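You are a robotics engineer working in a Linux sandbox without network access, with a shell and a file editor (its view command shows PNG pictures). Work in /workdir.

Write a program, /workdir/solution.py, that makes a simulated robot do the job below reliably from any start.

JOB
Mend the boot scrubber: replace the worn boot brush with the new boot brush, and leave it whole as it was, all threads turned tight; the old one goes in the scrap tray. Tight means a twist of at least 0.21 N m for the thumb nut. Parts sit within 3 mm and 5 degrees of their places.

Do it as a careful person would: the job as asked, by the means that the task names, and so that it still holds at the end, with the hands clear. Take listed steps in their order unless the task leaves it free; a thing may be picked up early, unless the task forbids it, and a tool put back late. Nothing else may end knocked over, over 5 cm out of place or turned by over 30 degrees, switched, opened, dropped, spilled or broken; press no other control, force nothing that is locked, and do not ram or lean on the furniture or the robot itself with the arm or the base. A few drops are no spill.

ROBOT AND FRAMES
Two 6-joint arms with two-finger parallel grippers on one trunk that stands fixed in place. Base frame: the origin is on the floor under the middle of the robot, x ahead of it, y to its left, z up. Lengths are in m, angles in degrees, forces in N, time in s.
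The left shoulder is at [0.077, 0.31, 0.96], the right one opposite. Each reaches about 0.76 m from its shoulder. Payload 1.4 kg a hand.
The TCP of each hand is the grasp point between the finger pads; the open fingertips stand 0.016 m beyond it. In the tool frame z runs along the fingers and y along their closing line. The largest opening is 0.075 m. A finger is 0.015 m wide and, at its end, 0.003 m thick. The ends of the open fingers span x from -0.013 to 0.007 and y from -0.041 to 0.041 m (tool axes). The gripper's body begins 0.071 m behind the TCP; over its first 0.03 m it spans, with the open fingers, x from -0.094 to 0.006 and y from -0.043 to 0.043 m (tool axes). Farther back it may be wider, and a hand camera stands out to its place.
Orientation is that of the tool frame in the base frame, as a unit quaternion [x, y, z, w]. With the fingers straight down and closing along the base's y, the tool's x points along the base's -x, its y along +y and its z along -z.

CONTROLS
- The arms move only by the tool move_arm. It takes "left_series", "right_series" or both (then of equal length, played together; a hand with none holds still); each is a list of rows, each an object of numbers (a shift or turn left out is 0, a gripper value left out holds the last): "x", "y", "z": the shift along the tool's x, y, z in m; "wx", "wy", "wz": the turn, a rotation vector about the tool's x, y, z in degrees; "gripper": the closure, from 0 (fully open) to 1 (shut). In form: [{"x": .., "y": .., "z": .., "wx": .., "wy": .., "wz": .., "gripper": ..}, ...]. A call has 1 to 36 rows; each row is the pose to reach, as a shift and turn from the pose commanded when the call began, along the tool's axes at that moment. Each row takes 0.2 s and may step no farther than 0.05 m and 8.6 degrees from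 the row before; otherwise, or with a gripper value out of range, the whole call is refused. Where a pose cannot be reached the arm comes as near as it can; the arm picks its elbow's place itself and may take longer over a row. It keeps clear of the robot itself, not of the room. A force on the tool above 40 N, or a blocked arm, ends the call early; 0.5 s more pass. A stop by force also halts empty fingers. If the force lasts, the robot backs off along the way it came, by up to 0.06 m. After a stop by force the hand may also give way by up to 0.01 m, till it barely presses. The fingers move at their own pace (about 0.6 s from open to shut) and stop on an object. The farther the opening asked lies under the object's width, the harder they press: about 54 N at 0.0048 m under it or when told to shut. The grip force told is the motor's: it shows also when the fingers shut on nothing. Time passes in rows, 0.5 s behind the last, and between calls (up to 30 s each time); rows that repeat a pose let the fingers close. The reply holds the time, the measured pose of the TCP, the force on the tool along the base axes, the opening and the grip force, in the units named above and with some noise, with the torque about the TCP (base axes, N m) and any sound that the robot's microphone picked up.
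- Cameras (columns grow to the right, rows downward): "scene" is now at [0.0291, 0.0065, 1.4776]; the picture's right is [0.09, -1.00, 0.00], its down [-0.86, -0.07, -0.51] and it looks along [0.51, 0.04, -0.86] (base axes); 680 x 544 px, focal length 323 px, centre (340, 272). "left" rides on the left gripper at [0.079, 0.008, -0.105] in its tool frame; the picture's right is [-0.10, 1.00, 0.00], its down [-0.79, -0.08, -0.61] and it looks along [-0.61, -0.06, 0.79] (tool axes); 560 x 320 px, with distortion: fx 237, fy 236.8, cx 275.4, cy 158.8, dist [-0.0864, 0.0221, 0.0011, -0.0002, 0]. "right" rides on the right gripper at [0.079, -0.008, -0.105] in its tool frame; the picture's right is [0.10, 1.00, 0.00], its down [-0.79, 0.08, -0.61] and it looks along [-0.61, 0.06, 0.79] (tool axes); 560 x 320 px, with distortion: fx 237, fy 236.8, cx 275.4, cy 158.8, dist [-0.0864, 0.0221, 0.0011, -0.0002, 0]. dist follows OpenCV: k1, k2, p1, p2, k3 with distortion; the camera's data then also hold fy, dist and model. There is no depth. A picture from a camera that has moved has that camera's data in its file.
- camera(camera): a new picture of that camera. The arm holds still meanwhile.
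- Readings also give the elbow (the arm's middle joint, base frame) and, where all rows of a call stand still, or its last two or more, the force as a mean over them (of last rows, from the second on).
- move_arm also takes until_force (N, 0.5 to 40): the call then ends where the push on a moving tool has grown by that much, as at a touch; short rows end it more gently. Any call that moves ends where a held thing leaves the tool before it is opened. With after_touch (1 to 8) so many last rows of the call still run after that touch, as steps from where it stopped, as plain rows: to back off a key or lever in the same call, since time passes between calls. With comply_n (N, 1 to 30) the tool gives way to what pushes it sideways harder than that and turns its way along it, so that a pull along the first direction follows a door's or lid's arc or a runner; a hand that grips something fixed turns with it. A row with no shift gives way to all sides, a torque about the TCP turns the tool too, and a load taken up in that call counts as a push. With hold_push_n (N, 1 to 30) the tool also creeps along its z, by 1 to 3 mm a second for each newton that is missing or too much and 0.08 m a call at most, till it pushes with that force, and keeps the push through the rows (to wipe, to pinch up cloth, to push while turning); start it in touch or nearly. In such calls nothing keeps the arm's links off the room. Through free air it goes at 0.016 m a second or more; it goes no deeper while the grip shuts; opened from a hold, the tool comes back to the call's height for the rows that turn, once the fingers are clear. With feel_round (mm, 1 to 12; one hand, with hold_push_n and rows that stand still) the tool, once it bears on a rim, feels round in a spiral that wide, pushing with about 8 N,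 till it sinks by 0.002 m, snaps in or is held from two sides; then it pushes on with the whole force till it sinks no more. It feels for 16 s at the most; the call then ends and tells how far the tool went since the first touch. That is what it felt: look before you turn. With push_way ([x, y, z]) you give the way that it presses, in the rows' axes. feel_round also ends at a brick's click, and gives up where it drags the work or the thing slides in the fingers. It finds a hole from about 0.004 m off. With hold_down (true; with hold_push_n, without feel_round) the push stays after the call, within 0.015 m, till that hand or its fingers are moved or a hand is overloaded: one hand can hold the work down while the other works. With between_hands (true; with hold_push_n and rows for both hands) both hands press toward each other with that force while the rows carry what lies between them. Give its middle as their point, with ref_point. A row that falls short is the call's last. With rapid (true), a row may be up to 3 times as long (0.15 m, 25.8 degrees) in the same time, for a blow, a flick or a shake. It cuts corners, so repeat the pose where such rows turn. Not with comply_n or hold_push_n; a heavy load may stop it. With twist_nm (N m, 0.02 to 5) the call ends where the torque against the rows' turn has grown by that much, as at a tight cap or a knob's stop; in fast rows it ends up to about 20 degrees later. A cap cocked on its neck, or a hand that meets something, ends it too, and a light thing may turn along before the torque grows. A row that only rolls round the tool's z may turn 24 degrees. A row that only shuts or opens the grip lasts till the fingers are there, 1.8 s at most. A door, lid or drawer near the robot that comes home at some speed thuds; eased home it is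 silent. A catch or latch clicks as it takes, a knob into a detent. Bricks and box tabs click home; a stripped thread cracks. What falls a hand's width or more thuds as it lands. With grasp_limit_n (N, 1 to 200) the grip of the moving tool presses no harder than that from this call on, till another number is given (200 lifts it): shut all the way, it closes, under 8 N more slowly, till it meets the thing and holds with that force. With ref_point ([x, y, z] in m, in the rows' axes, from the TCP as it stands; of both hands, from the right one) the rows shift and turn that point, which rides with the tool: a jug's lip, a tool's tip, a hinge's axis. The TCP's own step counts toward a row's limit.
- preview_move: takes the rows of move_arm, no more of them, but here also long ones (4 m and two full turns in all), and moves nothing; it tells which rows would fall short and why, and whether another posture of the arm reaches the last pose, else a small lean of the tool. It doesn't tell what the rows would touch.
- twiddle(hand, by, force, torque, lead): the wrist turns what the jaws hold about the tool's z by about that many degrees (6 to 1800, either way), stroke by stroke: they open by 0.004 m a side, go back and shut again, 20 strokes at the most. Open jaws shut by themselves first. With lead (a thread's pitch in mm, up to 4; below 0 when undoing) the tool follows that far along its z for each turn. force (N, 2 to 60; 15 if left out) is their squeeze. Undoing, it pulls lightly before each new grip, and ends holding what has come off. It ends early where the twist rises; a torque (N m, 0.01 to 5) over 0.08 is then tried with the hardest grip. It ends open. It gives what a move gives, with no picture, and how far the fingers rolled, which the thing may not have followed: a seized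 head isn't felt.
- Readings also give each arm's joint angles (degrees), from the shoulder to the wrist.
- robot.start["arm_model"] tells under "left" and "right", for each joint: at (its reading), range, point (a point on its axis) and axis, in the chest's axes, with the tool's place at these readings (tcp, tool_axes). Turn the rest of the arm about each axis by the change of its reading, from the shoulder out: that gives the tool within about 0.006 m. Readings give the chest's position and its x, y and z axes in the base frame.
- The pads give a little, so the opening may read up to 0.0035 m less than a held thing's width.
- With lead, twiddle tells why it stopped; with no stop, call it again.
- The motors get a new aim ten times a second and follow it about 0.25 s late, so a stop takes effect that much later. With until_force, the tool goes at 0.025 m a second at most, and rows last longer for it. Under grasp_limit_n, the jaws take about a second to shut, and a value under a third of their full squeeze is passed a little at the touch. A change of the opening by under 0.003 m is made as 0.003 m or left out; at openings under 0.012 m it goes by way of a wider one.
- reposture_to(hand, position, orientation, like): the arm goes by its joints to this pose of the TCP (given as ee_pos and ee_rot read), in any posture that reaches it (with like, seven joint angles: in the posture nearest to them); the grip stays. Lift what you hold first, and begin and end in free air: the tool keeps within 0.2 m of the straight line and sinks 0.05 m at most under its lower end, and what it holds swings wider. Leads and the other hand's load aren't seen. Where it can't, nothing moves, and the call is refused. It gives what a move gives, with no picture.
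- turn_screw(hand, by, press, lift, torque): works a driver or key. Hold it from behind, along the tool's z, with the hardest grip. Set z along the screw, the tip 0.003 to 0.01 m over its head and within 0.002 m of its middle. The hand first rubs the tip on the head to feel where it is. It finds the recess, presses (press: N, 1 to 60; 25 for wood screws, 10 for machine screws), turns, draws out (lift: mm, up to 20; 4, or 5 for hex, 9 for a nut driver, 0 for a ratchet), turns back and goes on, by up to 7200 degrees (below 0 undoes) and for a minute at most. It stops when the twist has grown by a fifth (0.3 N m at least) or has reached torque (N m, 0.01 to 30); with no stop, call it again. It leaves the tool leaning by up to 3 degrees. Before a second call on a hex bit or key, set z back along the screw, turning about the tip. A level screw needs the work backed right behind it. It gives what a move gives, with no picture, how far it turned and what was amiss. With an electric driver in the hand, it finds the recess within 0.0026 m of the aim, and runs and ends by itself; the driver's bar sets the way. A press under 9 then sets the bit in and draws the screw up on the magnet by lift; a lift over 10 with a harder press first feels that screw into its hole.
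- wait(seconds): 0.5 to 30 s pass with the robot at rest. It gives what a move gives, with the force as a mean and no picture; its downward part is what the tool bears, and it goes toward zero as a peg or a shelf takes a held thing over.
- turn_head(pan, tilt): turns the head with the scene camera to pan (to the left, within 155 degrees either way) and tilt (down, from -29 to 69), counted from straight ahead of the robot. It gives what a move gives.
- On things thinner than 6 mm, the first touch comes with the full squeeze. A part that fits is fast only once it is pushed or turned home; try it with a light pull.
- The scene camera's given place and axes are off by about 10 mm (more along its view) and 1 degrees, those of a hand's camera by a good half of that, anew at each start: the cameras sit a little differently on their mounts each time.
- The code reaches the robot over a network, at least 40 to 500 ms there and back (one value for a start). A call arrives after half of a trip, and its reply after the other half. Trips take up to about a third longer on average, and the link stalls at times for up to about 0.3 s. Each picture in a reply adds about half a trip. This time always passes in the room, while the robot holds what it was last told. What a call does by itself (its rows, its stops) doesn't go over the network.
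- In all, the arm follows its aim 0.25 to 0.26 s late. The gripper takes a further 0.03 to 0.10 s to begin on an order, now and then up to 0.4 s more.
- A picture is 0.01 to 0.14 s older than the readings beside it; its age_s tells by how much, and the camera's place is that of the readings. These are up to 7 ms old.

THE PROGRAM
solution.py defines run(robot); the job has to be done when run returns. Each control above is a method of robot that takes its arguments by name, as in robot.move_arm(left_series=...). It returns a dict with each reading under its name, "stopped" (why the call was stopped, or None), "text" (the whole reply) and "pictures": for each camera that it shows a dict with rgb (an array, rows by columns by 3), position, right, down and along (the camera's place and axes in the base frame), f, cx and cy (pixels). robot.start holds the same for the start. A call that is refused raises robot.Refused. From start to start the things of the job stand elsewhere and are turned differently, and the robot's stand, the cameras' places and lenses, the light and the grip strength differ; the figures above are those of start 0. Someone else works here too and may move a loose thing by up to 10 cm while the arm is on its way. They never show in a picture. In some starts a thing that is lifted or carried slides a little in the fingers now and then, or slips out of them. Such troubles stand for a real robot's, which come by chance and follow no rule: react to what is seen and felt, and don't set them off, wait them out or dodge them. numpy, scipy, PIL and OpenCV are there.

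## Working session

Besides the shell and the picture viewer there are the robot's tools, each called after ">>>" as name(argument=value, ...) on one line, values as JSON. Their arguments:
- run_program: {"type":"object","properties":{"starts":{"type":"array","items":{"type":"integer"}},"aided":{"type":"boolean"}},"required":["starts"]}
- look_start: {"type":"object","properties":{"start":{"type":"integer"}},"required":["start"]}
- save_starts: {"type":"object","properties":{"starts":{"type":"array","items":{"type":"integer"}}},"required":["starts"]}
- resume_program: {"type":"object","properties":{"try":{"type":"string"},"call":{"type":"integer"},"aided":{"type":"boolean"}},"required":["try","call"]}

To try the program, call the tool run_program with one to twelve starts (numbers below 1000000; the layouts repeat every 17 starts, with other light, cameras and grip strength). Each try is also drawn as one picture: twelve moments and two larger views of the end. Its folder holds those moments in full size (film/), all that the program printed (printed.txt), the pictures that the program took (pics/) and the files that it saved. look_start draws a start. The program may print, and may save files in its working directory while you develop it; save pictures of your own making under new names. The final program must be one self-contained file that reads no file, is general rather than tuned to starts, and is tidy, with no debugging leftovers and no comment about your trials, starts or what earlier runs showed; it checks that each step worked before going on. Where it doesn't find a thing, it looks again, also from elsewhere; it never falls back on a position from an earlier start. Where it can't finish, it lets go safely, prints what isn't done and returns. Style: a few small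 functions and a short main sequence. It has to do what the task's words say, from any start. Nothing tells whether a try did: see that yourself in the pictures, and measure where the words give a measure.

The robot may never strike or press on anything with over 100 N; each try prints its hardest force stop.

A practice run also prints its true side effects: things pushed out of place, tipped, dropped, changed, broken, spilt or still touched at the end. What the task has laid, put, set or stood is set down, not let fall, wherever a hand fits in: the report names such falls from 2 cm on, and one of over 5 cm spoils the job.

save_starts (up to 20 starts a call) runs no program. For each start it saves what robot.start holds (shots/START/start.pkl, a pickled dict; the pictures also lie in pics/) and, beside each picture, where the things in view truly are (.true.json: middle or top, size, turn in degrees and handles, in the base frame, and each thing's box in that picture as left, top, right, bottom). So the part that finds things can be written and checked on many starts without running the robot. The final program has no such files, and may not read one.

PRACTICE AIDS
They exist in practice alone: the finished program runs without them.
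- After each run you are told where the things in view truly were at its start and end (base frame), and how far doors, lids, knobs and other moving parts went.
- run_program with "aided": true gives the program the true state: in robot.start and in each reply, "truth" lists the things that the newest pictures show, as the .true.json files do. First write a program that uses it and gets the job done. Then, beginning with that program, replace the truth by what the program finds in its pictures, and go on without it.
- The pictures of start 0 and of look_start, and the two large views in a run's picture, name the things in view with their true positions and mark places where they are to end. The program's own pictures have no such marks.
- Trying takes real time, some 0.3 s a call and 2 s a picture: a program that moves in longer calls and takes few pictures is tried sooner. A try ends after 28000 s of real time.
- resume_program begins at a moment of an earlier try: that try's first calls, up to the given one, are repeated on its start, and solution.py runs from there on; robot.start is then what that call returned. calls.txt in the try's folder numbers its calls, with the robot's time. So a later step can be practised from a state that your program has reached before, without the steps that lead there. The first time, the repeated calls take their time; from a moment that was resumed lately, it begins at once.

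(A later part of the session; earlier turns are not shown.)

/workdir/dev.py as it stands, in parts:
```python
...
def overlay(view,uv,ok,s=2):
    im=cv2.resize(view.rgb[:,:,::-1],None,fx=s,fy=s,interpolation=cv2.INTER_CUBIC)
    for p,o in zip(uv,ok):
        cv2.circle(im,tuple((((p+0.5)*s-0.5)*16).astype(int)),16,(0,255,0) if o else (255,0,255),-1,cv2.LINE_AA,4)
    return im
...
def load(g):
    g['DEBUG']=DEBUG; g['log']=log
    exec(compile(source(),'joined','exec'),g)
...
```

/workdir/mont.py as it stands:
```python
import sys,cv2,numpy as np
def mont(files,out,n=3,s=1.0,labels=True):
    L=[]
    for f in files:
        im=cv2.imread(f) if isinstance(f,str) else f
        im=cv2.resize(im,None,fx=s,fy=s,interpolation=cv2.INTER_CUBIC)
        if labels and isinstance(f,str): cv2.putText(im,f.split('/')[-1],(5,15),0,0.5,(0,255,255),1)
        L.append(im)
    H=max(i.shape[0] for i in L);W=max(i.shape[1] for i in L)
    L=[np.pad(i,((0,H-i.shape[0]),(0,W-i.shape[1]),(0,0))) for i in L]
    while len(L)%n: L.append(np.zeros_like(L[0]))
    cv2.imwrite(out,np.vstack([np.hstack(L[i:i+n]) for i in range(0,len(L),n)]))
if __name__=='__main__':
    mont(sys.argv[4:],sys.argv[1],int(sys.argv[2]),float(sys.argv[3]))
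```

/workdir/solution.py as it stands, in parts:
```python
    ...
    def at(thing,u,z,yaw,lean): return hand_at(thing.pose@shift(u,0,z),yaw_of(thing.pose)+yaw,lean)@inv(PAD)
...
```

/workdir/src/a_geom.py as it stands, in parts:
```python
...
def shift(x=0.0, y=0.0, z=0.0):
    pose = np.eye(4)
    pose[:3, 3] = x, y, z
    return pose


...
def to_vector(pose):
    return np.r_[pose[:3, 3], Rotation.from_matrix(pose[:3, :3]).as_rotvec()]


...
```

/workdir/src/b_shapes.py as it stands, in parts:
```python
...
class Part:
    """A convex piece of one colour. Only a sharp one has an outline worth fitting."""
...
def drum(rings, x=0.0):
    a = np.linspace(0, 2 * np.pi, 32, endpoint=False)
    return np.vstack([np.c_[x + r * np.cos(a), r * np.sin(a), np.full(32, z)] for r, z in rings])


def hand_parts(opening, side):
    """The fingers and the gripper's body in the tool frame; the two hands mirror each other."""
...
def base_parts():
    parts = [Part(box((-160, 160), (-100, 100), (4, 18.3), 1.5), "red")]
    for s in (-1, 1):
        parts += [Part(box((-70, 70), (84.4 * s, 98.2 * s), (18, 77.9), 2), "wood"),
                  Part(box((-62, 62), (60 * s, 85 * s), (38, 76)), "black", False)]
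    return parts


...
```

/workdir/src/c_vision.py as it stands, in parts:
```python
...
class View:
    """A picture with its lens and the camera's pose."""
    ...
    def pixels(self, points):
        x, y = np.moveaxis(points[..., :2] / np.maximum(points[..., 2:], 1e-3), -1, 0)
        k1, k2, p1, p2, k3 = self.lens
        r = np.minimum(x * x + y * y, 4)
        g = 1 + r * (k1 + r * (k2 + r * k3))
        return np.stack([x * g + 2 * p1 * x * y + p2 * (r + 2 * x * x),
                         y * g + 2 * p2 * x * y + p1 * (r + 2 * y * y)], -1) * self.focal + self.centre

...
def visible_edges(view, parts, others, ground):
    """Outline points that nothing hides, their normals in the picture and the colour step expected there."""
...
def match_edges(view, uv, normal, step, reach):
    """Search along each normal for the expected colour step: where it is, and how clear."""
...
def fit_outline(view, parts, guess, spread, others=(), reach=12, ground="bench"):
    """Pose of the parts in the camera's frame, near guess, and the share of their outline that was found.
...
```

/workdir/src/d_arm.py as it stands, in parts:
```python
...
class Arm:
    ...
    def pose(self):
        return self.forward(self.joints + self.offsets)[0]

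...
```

>>> resume_program(try="012_start10", call=195, aided=true)

```text
start 10: the program ran to its end; ended at 362 s after 72 calls; force stops 0; side effects: none; picture: runs/014_start10/film.png
truly, at the start (base frame, m): scrubber base middle [0.368, 0.094, 0.819], turned -93.0 degrees; new boot brush middle [0.36, 0.354, 0.802], turned 12.0 degrees; scraper frame middle [0.368, 0.094, 0.828], turned -93.0 degrees; thumb nut middle [0.375, 0.218, 0.828], turned -93.0 degrees; thumb nut middle [0.361, -0.031, 0.828], turned -93.0 degrees; worn boot brush middle [0.368, 0.094, 0.818], turned -93.0 degrees; scrap top [0.365, -0.188, 0.784], turned -93.0 degrees; scrap tray middle [0.365, -0.188, 0.795], turned -93.0 degrees; middle bench drawer middle [0.406, 0.32, 0.662], slid to 0.0 (shut 0.0, open 0.33); scrubber leaflet middle [0.634, 0.021, 0.913], turned -92.0 degrees; right bench drawer middle [0.406, -0.187, 0.662], slid to 0.0 (shut 0.0, open 0.33); olive duster middle [0.606, 0.434, 0.793], its own corners [[0.668, 0.496, 0.781], [0.55, 0.475, 0.782], [0.549, 0.404, 0.782], [0.67, 0.398, 0.782]], 36% lying open
truly, at the end (base frame, m): scrubber base middle [0.368, 0.094, 0.819], turned -93.0 degrees; new boot brush middle [0.36, 0.354, 0.802], turned 12.0 degrees; scraper frame middle [0.403, 0.451, 0.792], turned 0.0 degrees; thumb nut middle [0.308, 0.221, 0.807], turned 60.0 degrees; thumb nut middle [0.297, -0.03, 0.807], turned 169.0 degrees; worn boot brush middle [0.361, -0.188, 0.803], turned 179.0 degrees; scrap top [0.365, -0.188, 0.784], turned -93.0 degrees; middle bench drawer middle [0.406, 0.32, 0.662], slid to 0.0 (shut 0.0, open 0.33); scrap tray middle [0.365, -0.188, 0.795], turned -93.0 degrees; olive duster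 middle [0.606, 0.434, 0.792], its own corners [[0.672, 0.496, 0.781], [0.549, 0.475, 0.782], [0.548, 0.405, 0.781], [0.67, 0.398, 0.782]], 36% lying open; school shoe middle [0.621, 0.575, 0.815], turned 4.0 degrees; tie of the olive duster middle [0.705, 0.43, 0.782]; sole brush middle [0.55, -0.38, 0.797], turned -70.0 degrees; right bench drawer middle [0.406, -0.187, 0.662], slid to 0.0 (shut 0.0, open 0.33); scrubber leaflet middle [0.634, 0.021, 0.913], turned -92.0 degrees; school shoe middle [0.619, 0.685, 0.815], turned 4.0 degrees
truly, parts that move: middle bench drawer slides from 0 (shut) to 330 (open) mm: 0 at the start, 0 to 0 on the way, 0 at the end; right bench drawer slides from 0 (shut) to 330 (open) mm: 0 at the start, 0 to 0 on the way, 0 at the end; left small cupboard door turns from 0 (shut) to 112 (open) degrees: 0 at the start, 0 to 0 on the way, 0 at the end; right small cupboard door turns from 0 (shut) to 112 (open) degrees: 0 at the start, 0 to 0 on the way, 0 at the end; left bench drawer slides from 0 (shut) to 330 (open) mm: 0 at the start, 0 to 0 on the way, 0 at the end
```

```bash
cd /workdir; grep -v "^   fit" runs/014_start10/dbg.txt | sed "s/{'rapid': True}/R/; s/('scrubber ', 368, 94, 819, -93.0, 0), //; s/('new boot ', 360, 354, 802, 12.0, 0)//" | cut -c1-170 | grep -v "R$"; tail -3 runs/012_start10/calls.txt; grep saved runs/012_start10/dbg.txt
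```

```text
  t286.9 l n 1 [ 272.96  301.57 1004.66] F [ 2.  -0.5 -0.2] Tz 0.0 w 74.6 g 0.1 
look ['scrubber'] 0.91 [ -2.24 -11.66   1.76  -0.32   0.23  -0.63]
stud 199 [, ('scraper f', 368, 94, 828, -93.0, 0), ('worn boot', 368, 94, 818, -93.0, 0)]
look ['scrubber'] 0.84 [ 0.64  0.83  2.1  -0.03 -0.03  0.27]
stud2 201 [, ('scraper f', 368, 94, 828, -93.0, 0), ('worn boot', 368, 94, 818, -93.0, 0)]
look ['scrubber'] 0.89 [ 1.29 -1.22 -0.82  0.56 -0.34 -0.41]
over 203 [, ('scraper f', 368, 94, 828, -93.0, 0), ('worn boot', 368, 94, 818, -93.0, 0)]
look ['scrubber'] 0.8 [-1.4   0.25  0.97  0.21  0.02  0.21]
over2 205 [, ('scraper f', 368, 94, 828, -93.0, 0), ('worn boot', 368, 94, 818, -93.0, 0)]
  t294.9 l n 2 [357.98  95.45 849.53] F [1.6 0.1 1.9] Tz -0.04 w 74.6 g 0.0 
  t295.7 l n 1 [359.77  96.62 846.51] F [-2.8  3.  -0.1] Tz -0.03 w 74.6 g 0.0 
  t296.5 l n 1 [358.86  96.73 847.5 ] F [-1.2  1.1 -3.2] Tz 0.01 w 74.6 g 0.0 
  t297.3 l n 1 [360.29  92.15 849.67] F [ 2.6 -1.9 -1.5] Tz 0.04 w 74.6 g 0.1 
  t298.1 l n 1 [358.78  95.93 849.1 ] F [-0.9  1.6  0.8] Tz -0.08 w 74.6 g 0.0 
  t298.9 l n 1 [358.89  96.53 846.63] F [ 1.9 -1.7  1.6] Tz 0.04 w 74.6 g 0.1 
  t299.8 l n 1 [359.87  94.74 847.14] F [ 0.1  0.4 -1.2] Tz 0.02 w 74.6 g 0.1 
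  t300.8 l n 2 [360.72  95.95 831.72] F [-0.7  1.5  3.1] Tz -0.05 w 74.6 g 0.0 
pre 214 [, ('scraper f', 368, 94, 828, -93.0, 0), ('worn boot', 368, 94, 818, -93.0, 0)]
  t302.5 l n 1 [360.31  96.45 830.84] F [-0.4 -0.4  3.6] Tz -0.05 w 59.5 g 58.0 
grip 216 [, ('scraper f', 368, 94, 828, -93.0, 0), ('worn boot', 368, 94, 818, -93.0, 0)]
  t303.7 l n 2 [357.66  94.97 832.66] F [-1.7  1.4 -3.2] Tz -0.02 w 59.5 g 58.4 
lift8 218 [, ('scraper f', 367, 93, 829, -93.0, 0), ('worn boot', 368, 94, 818, -93.0, 0)]
  t305.5 l n 5 [358.37  97.49 853.34] F [-1.9  2.2 -6. ] Tz -0.04 w 59.5 g 58.2 
lift30 220 [, ('scraper f', 366, 94, 849, -93.0, 1), ('worn boot', 368, 94, 818, -93.0, 0)]
  t306.9 l n 3 [358.32  95.82 895.49] F [ 0.3  1.7 -4.5] Tz -0.04 w 59.5 g 58.2 
lift70 222 [, ('scraper f', 367, 93, 891, -93.0, 0), ('worn boot', 368, 94, 818, -93.0, 0)]
  t311.0 l n 16 [389.8  457.04 901.68] F [-7.8 -2.9 -4.4] Tz -0.08 w 59.5 g 57.9 
above bench 224 [, ('scraper f', 402, 454, 899, 0.0, 1), ('worn boot', 368, 94, 818, -93.0, 0)]
  t313.2 l n 7 [391.52 455.9  804.34] F [ 0.1  0.8 -0.7] Tz -0.03 w 59.5 g 58.4 
  t314.7 l n 4 [392.21 455.69 797.41] F [-0.3  0.8  1.6] Tz 0.01 w 59.5 g 57.9 
down 227 [, ('scraper f', 403, 452, 796, 0.0, 1), ('worn boot', 368, 94, 818, -93.0, 0)]
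  t316.7 l n 1 [391.82 456.06 798.01] F [-0.1  0.3  0.8] Tz 0.03 w 74.6 g 0.0 
released 229 [, ('scraper f', 403, 451, 792, 0.0, 0), ('worn boot', 368, 94, 818, -93.0, 0)]
  t318.3 l n 4 [391.22 454.72 856.09] F [ 2.6  0.8 -2. ] Tz -0.04 w 74.6 g 0.1 
up 231 [, ('scraper f', 403, 451, 792, 0.0, 0), ('worn boot', 368, 94, 818, -93.0, 0)]
side 233 [, ('scraper f', 403, 451, 792, 0.0, 0), ('worn boot', 368, 94, 818, -93.0, 0)]
== saved frame call 234
  t323.3 r n 1 [ 266.41 -303.16 1003.68] F [1.8 0.4 0.1] Tz -0.04 w 74.6 g 0.0 
look ['scrubber'] 0.83 [-0.07 13.13 -1.92 -0.27 -0.    0.63]
worn 237 [, ('scraper f', 403, 451, 792, 0.0, 0), ('worn boot', 368, 94, 818, -93.0, 0)]
look ['scrubber'] 0.66 [ 0.07  2.03  0.31  0.31  0.07 -0.57]
worn side 239 [, ('scraper f', 403, 451, 792, 0.0, 0), ('worn boot', 368, 94, 818, -93.0, 0)]
look ['scrubber'] 0.49 [-2.59 -4.68  0.82 -0.12  0.16  0.72]
worn over 241 [, ('scraper f', 403, 451, 792, 0.0, 0), ('worn boot', 368, 94, 818, -93.0, 0)]
  t331.6 r n 4 [371.08  76.14 828.39] F [-2.4 -4.3  0.8] Tz 0.03 w 74.6 g 0.1 
pre 243 [, ('scraper f', 403, 451, 792, 0.0, 0), ('worn boot', 368, 94, 818, -93.0, 0)]
  t333.3 r n 1 [370.29  75.74 826.05] F [1.9 1.7 2.7] Tz -0.02 w 51.2 g 57.6 
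grip 245 [, ('scraper f', 403, 451, 792, 0.0, 0), ('worn boot', 369, 94, 818, -93.0, 0)]
  t335.7 r n 8 [365.39  73.39 891.51] F [-6.3 -8.9 -2. ] Tz 0.01 w 51.2 g 58.1 
lifted 247 [, ('scraper f', 403, 451, 792, 0.0, 0), ('worn boot', 363, 92, 883, -93.0, 2)]
  t339.6 r n 15 [ 347.46 -188.93  907.05] F [-0.3  1.  -2. ] Tz 0.05 w 51.2 g 58.1 
over tray 249 [, ('scraper f', 403, 451, 792, 0.0, 0), ('worn boot', 362, -189, 903, 179.0, 1)]
  t341.6 r n 6 [ 344.78 -185.04  824.67] F [0.  0.6 0.6] Tz 0.05 w 51.2 g 57.5 
  t343.5 r n 6 [ 345.79 -187.39  807.37] F [-0.1  1.5  4.4] Tz 0.0 w 51.2 g 58.0 
  t344.5 r n 1 [ 346.78 -186.97  806.23] F [0.  0.9 1.6] Tz -0.02 w 70.4 g 0.1 
  t346.5 r n 7 [ 345.74 -186.01  915.45] F [-0.7 -1.6 -1.9] Tz -0.01 w 70.4 g 0.1 
left 254 [, ('scraper f', 403, 451, 792, 0.0, 0), ('worn boot', 361, -188, 803, 179.0, 0)]
look ['scrubber'] 0.84 [ 2.94  2.51 -1.38 -0.08 -0.16 -0.21]
empty 256 [, ('scraper f', 403, 451, 792, 0.0, 0), ('worn boot', 361, -188, 803, 179.0, 0)]
look ['scrubber'] 0.76 [-1.95 -0.48  0.48  0.07  0.08 -0.11]
empty side 258 [, ('scraper f', 403, 451, 792, 0.0, 0), ('worn boot', 361, -188, 803, 179.0, 0)]
look ['scrubber'] 0.56 [-1.3  -2.03  0.5  -0.26  0.15  0.35]
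empty top 260 [, ('scraper f', 403, 451, 792, 0.0, 0), ('worn boot', 361, -188, 803, 179.0, 0)]
== saved worn call 261
look ['new brush'] 0.68 [-6.28  8.23 -3.84 -0.23 -0.31  0.35]
new 263 [, ('scraper f', 403, 451, 792, 0.0, 0), ('worn boot', 361, -188, 803, 179.0, 0)]
look ['new brush'] 0.5 [-2.81 -2.12  2.49 -0.45 -0.24  0.2 ]
new2 265 [, ('scraper f', 403, 451, 792, 0.0, 0), ('worn boot', 361, -188, 803, 179.0, 0)]
look ['new brush'] 0.67 [ 1.74  0.08 -1.62  0.07  0.11 -0.46]
new3 267 [, ('scraper f', 403, 451, 792, 0.0, 0), ('worn boot', 361, -188, 803, 179.0, 0)]
== saved new call 267
193 281.9 s camera
194 282.1 s preview_move
195 284.7 s move_arm
== saved left call 105
== saved right call 195
```

```bash
cd /workdir/runs/014_start10/pics; ls *.png | tr '\n' ' '; F=($(ls [0-9]*.png | grep -v ^000)); python3 /workdir/mont.py /workdir/tmp/m.png 3 1.1 ${F[0]} ${F[1]} ${F[3]} ${F[5]} ${F[7]} ${F[8]} ${F[10]} ${F[12]} ${F[13]};  python3 /workdir/mont.py /workdir/tmp/m2.png 3 1.1 ${F[14]} ${F[15]} ${F[18]} ${F[20]} ${F[22]} ${F[23]} ${F[24]} ${F[26]} ${F[27]}
```

```text
233_left.png 235_left.png 237_left.png 239_left.png 248_left.png 251_left.png 253_left.png 255_left.png 257_left.png 259_left.png 262_left.png 264_left.png 266_left.png 269_left.png 273_right.png 275_right.png 277_right.png 279_right.png 281_right.png 284_right.png 286_right.png 291_right.png 293_right.png 295_right.png 297_right.png 301_left.png 303_left.png 305_left.png 
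```

View /workdir/tmp/m.png

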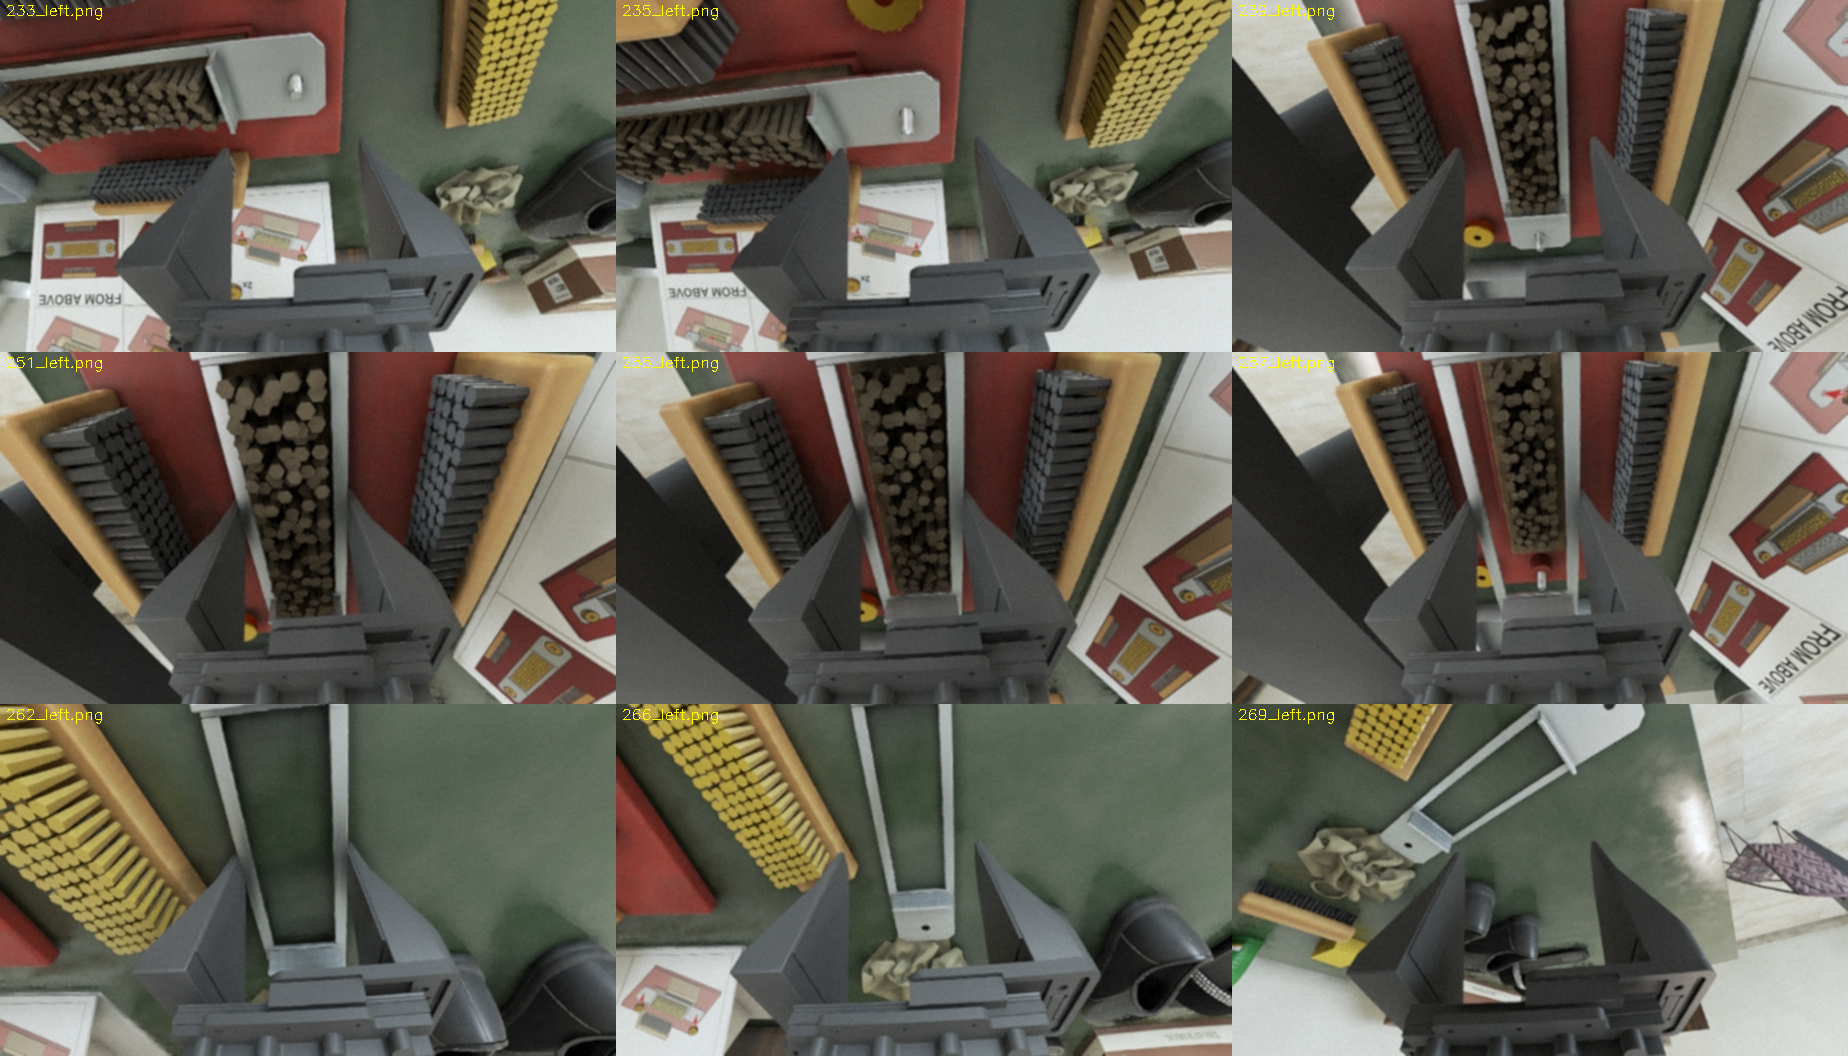

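View /workdir/tmp/m2.png

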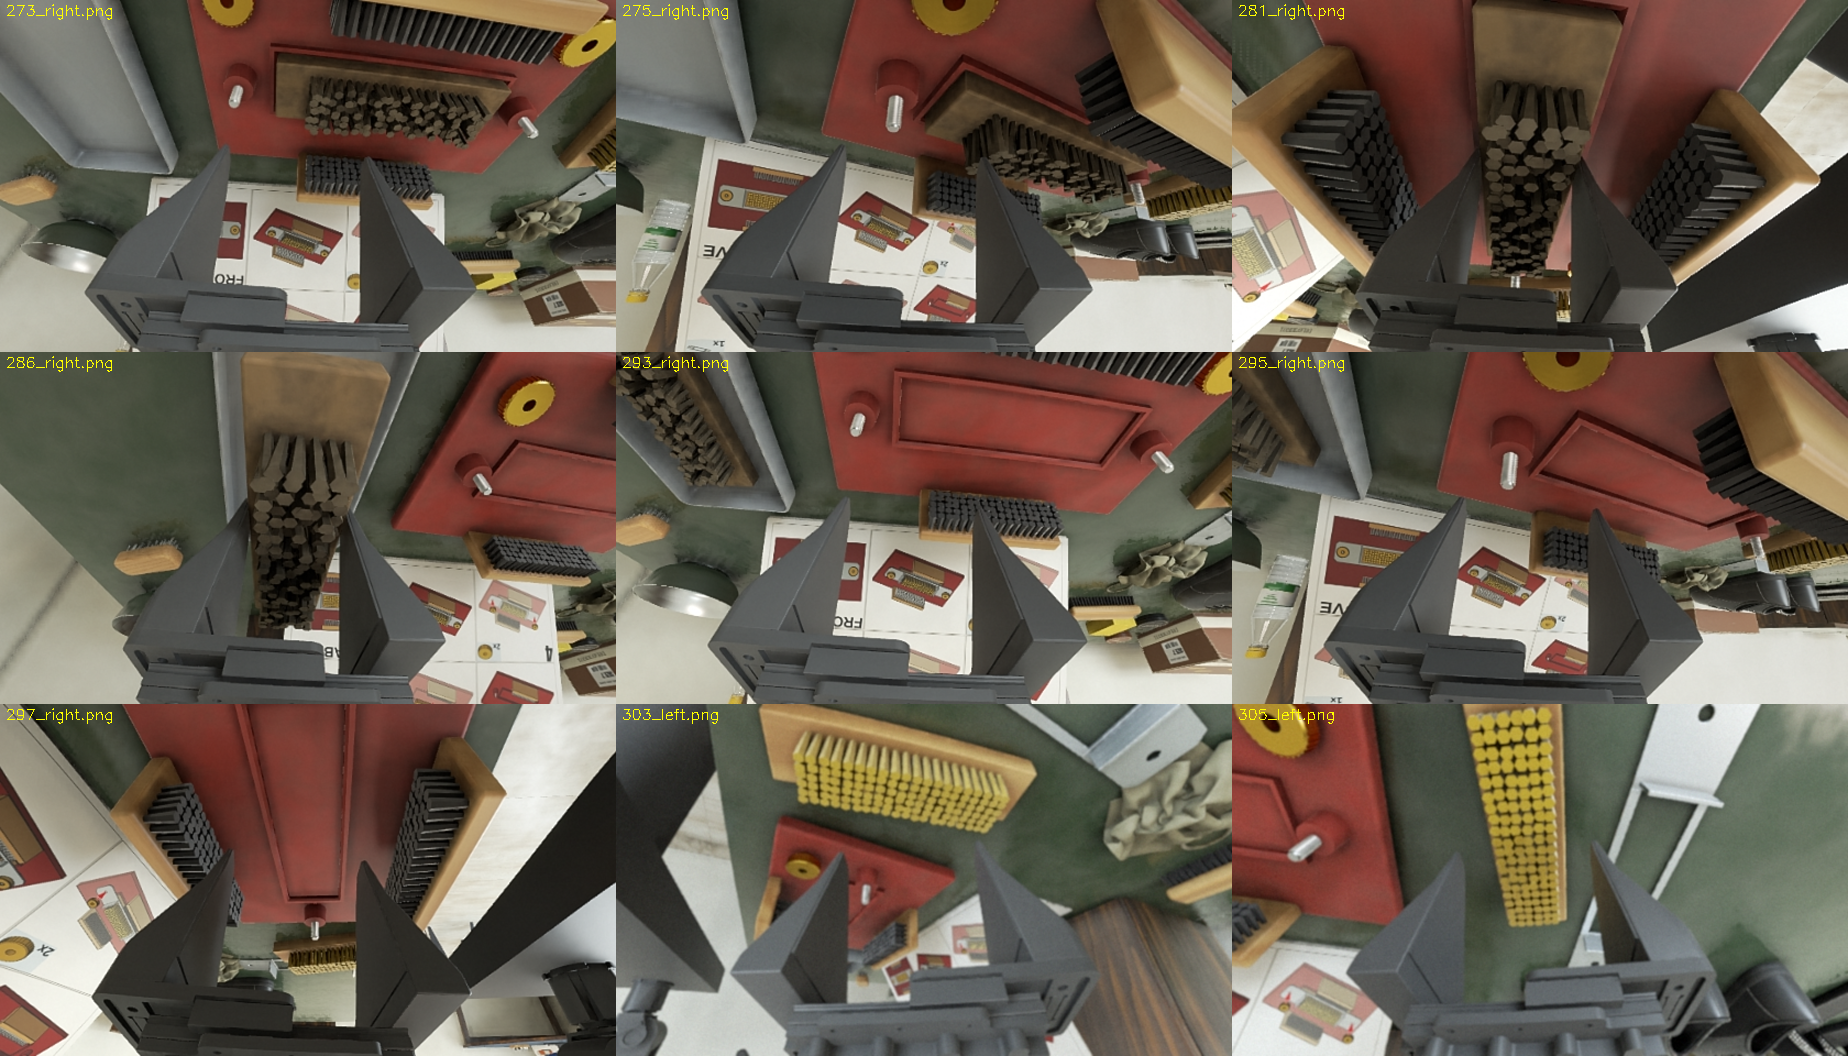

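```bash
cd /workdir; cat > dims.py <<'E'
import sys; sys.path.insert(0,'/workdir')
import pickle,numpy as np,dev,cv2
dev.load(globals()); dev.SAVE[0]=False
np.set_printoptions(precision=2,suppress=True,linewidth=200)
S=pickle.load(open('runs/014_start10/views.pkl','rb')); st=pickle.load(open('runs/014_start10/state_new.pkl','rb'))
def view(i):
    tag,d,poses,op,truth=S[i]; v=View.__new__(View); v.__dict__.update(d)
    v.colour=cv2.GaussianBlur((v.rgb@OPPONENT.T).astype(np.float32),(0,0),.6)
    k=1 if 14<=i<=24 else 0
    v.hand=[p.at(inv(st['arms'][k]['mount'])) for p in hand_parts(op,1-2*k)]
    return v,poses
def base(p):
    parts=base_parts()[:5]
    for s in(-1,1):
        parts+=[Part(drum([(p['pr'],18),(p['pr'],p['ph'])],125*s),'red'),Part(drum([(p['sr'],36),(p['sr'],p['sh']-1.5),(p['sr']-1.5,p['sh'])],p['su']*s),'steel')]
    return parts
def frame(p):
    parts=[]
    for s in(-1,1):
        parts+=[Part([(s*x,b*y,z) for x,y in((p['bi'],p['w']),(p['l']-p['c'],p['w']),(p['l'],p['w']-p['c'])) for b in(-1,1) for z in(0,3)],'steel'),
                Part(box((-p['bi'],p['bi']),(p['wi']*s,p['w']*s),(0,3)),'steel'),Part(box((p['bi']*s,p['bo']*s),(-p['bw'],p['bw']),(3,p['bh'])),'steel')]
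    return parts
def brush(p):
    return [Part(box((-p['l'],p['l']),(-p['w'],p['w']),(0,p['h']),p['b']),'wood'),Part(np.vstack([box((-p['bl'],p['bl']),(-p['bw'],p['bw']),(p['bh']-.1,p['bh'])),box((-p['bl0'],p['bl0']),(-p['bw0'],p['bw0']),(18,18.1))]),'straw')]
def score(v,parts,M):
    pts,n,step=visible_edges(v,[q.at(M) for q in parts],v.hand,'bench')
    uv=v.pixels(pts); f,c=match_edges(v,uv,n,step,3); miss=((uv-f)*n).sum(1)
    return (c*np.exp(-miss**2/1.)).sum(),len(c)
def tune(make,p,items,keys,step=.5,rounds=3):
    V=[(view(i)[0],g) for i,g in items]; Ms=[inv(v.pose)@g for v,g in V]
    for r in range(rounds):
        Ms=[fit_outline(v,make(p),M,(5,5,2,.7,.7,3),v.hand,20 if r==0 else 5)[0] for (v,g),M in zip(V,Ms)]
        for k in keys:
            def sc(x):
                q=make(p|{k:x}); s=np.sum([score(v,q,M) for (v,g),M in zip(V,Ms)],0); return s[0]/s[1]
            xs=p[k]+step*np.arange(-3,4); p[k]=round(float(xs[np.argmax([sc(x) for x in xs])]),2)
        print(p,sc(p[k]))
    ims=[]
    for (v,g),M in zip(V,Ms):
        print(fit_outline(v,make(p),M,(5,5,2,.7,.7,3),v.hand,5)[1],to_vector(inv(g)@v.pose@M)*1000); ims.append(dev.overlay(*dev.FITS[-1]))
    return ims
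if __name__=='__main__':
    P=lambda i,k:S[i][2][k]
    a=tune(base,dict(pr=11,ph=36,sr=4,sh=57,su=125),[(i,P(i,0)) for i in(22,23,24)],['sr','sh','su'])
    b=tune(frame,dict(l=145,w=30,c=8,wi=23,bi=72,bo=75,bw=30,bh=22),[(i,shift(.001,0,0)@P(i,1)) for i in(11,12,13)],['l','w','wi','bi','bo','bw','bh','c'])
    c=tune(brush,dict(l=95,w=26,h=18,b=2,bl=68,bw=20,bh=44,bl0=68,bw0=20),[(i,P(i,3)) for i in(25,26,27)],['l','w','h','b','bl','bw','bh','bl0','bw0'])
    cv2.imwrite('tmp/m.png',cv2.resize(np.vstack([np.hstack([a[0],a[1]]),np.hstack([b[0],b[2]]),np.hstack([c[0],c[1]])]),None,fx=.85,fy=.85,interpolation=cv2.INTER_AREA))
E
time python3 dims.py
```

```text
{'pr': 11, 'ph': 36, 'sr': 4.0, 'sh': 57.0, 'su': 125.0} 0.6224146106223657
{'pr': 11, 'ph': 36, 'sr': 4.0, 'sh': 57.0, 'su': 125.0} 0.6225547193519655
{'pr': 11, 'ph': 36, 'sr': 4.0, 'sh': 57.0, 'su': 125.0} 0.6224200295444373
0.8620689655172413 [ 0.05 -0.04  0.06 -0.71  0.16  0.82]
0.7764705882352941 [ 0.03 -0.06  0.09  0.04  0.16  0.78]
0.6058823529411764 [-0.01 -0.02  0.07 -3.8   0.55  1.93]
{'l': 144.5, 'w': 30.0, 'c': 7.0, 'wi': 23.0, 'bi': 72.0, 'bo': 73.5, 'bw': 28.5, 'bh': 20.5} 0.7946009786519793Traceback (most recent call last):
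  File "/workdir/dims.py", line 45, in <module>
    b=tune(frame,dict(l=145,w=30,c=8,wi=23,bi=72,bo=75,bw=30,bh=22),[(i,shift(.001,0,0)@P(i,1)) for i in(11,12,13)],['l','w','wi','bi','bo','bw','bh','c'])
  File "/workdir/dims.py", line 36, in tune
    xs=p[k]+step*np.arange(-3,4); p[k]=round(float(xs[np.argmax([sc(x) for x in xs])]),2)
                                                                 ~~^^^
  File "/workdir/dims.py", line 35, in sc
    q=make(p|{k:x}); s=np.sum([score(v,q,M) for (v,g),M in zip(V,Ms)],0); return s[0]/s[1]
  File "/workdir/dims.py", line 21, in frame
    Part(box((-p['bi'],p['bi']),(p['wi']*s,p['w']*s),(0,3)),'steel'),Part(box((p['bi']*s,p['bo']*s),(-p['bw'],p['bw']),(3,p['bh'])),'steel')]
                                                                     ~~~~^^^^^^^^^^^^^^^^^^^^^^^^^^^^^^^^^^^^^^^^^^^^^^^^^^^^^^^^^^^^^^^^^^^
  File "joined", line 86, in __init__
  File "scipy/spatial/_qhull.pyx", line 2492, in scipy.spatial._qhull.ConvexHull.__init__
  File "scipy/spatial/_qhull.pyx", line 356, in scipy.spatial._qhull._Qhull.__init__
scipy.spatial._qhull.QhullError: QH6013 qhull input error: input is less than 3-dimensional since all points have the same x coordinate -0.0735

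While executing:  | qhull i Qt
Options selected for Qhull 2020.2.r 2020/08/31:
  run-id 774623420  incidence  Qtriangulate  _pre-merge  _zero-centrum
  _max-width 0.057  Error-roundoff 9.9e-17  _one-merge 6.9e-16
  _near-inside 3.5e-15  Visible-distance 2e-16  U-max-coplanar 2e-16
  Width-outside 3.9e-16  _wide-facet 1.2e-15  _maxoutside 7.9e-16


real	0m3.194s
user	0m3.258s
sys	0m0.080s
```

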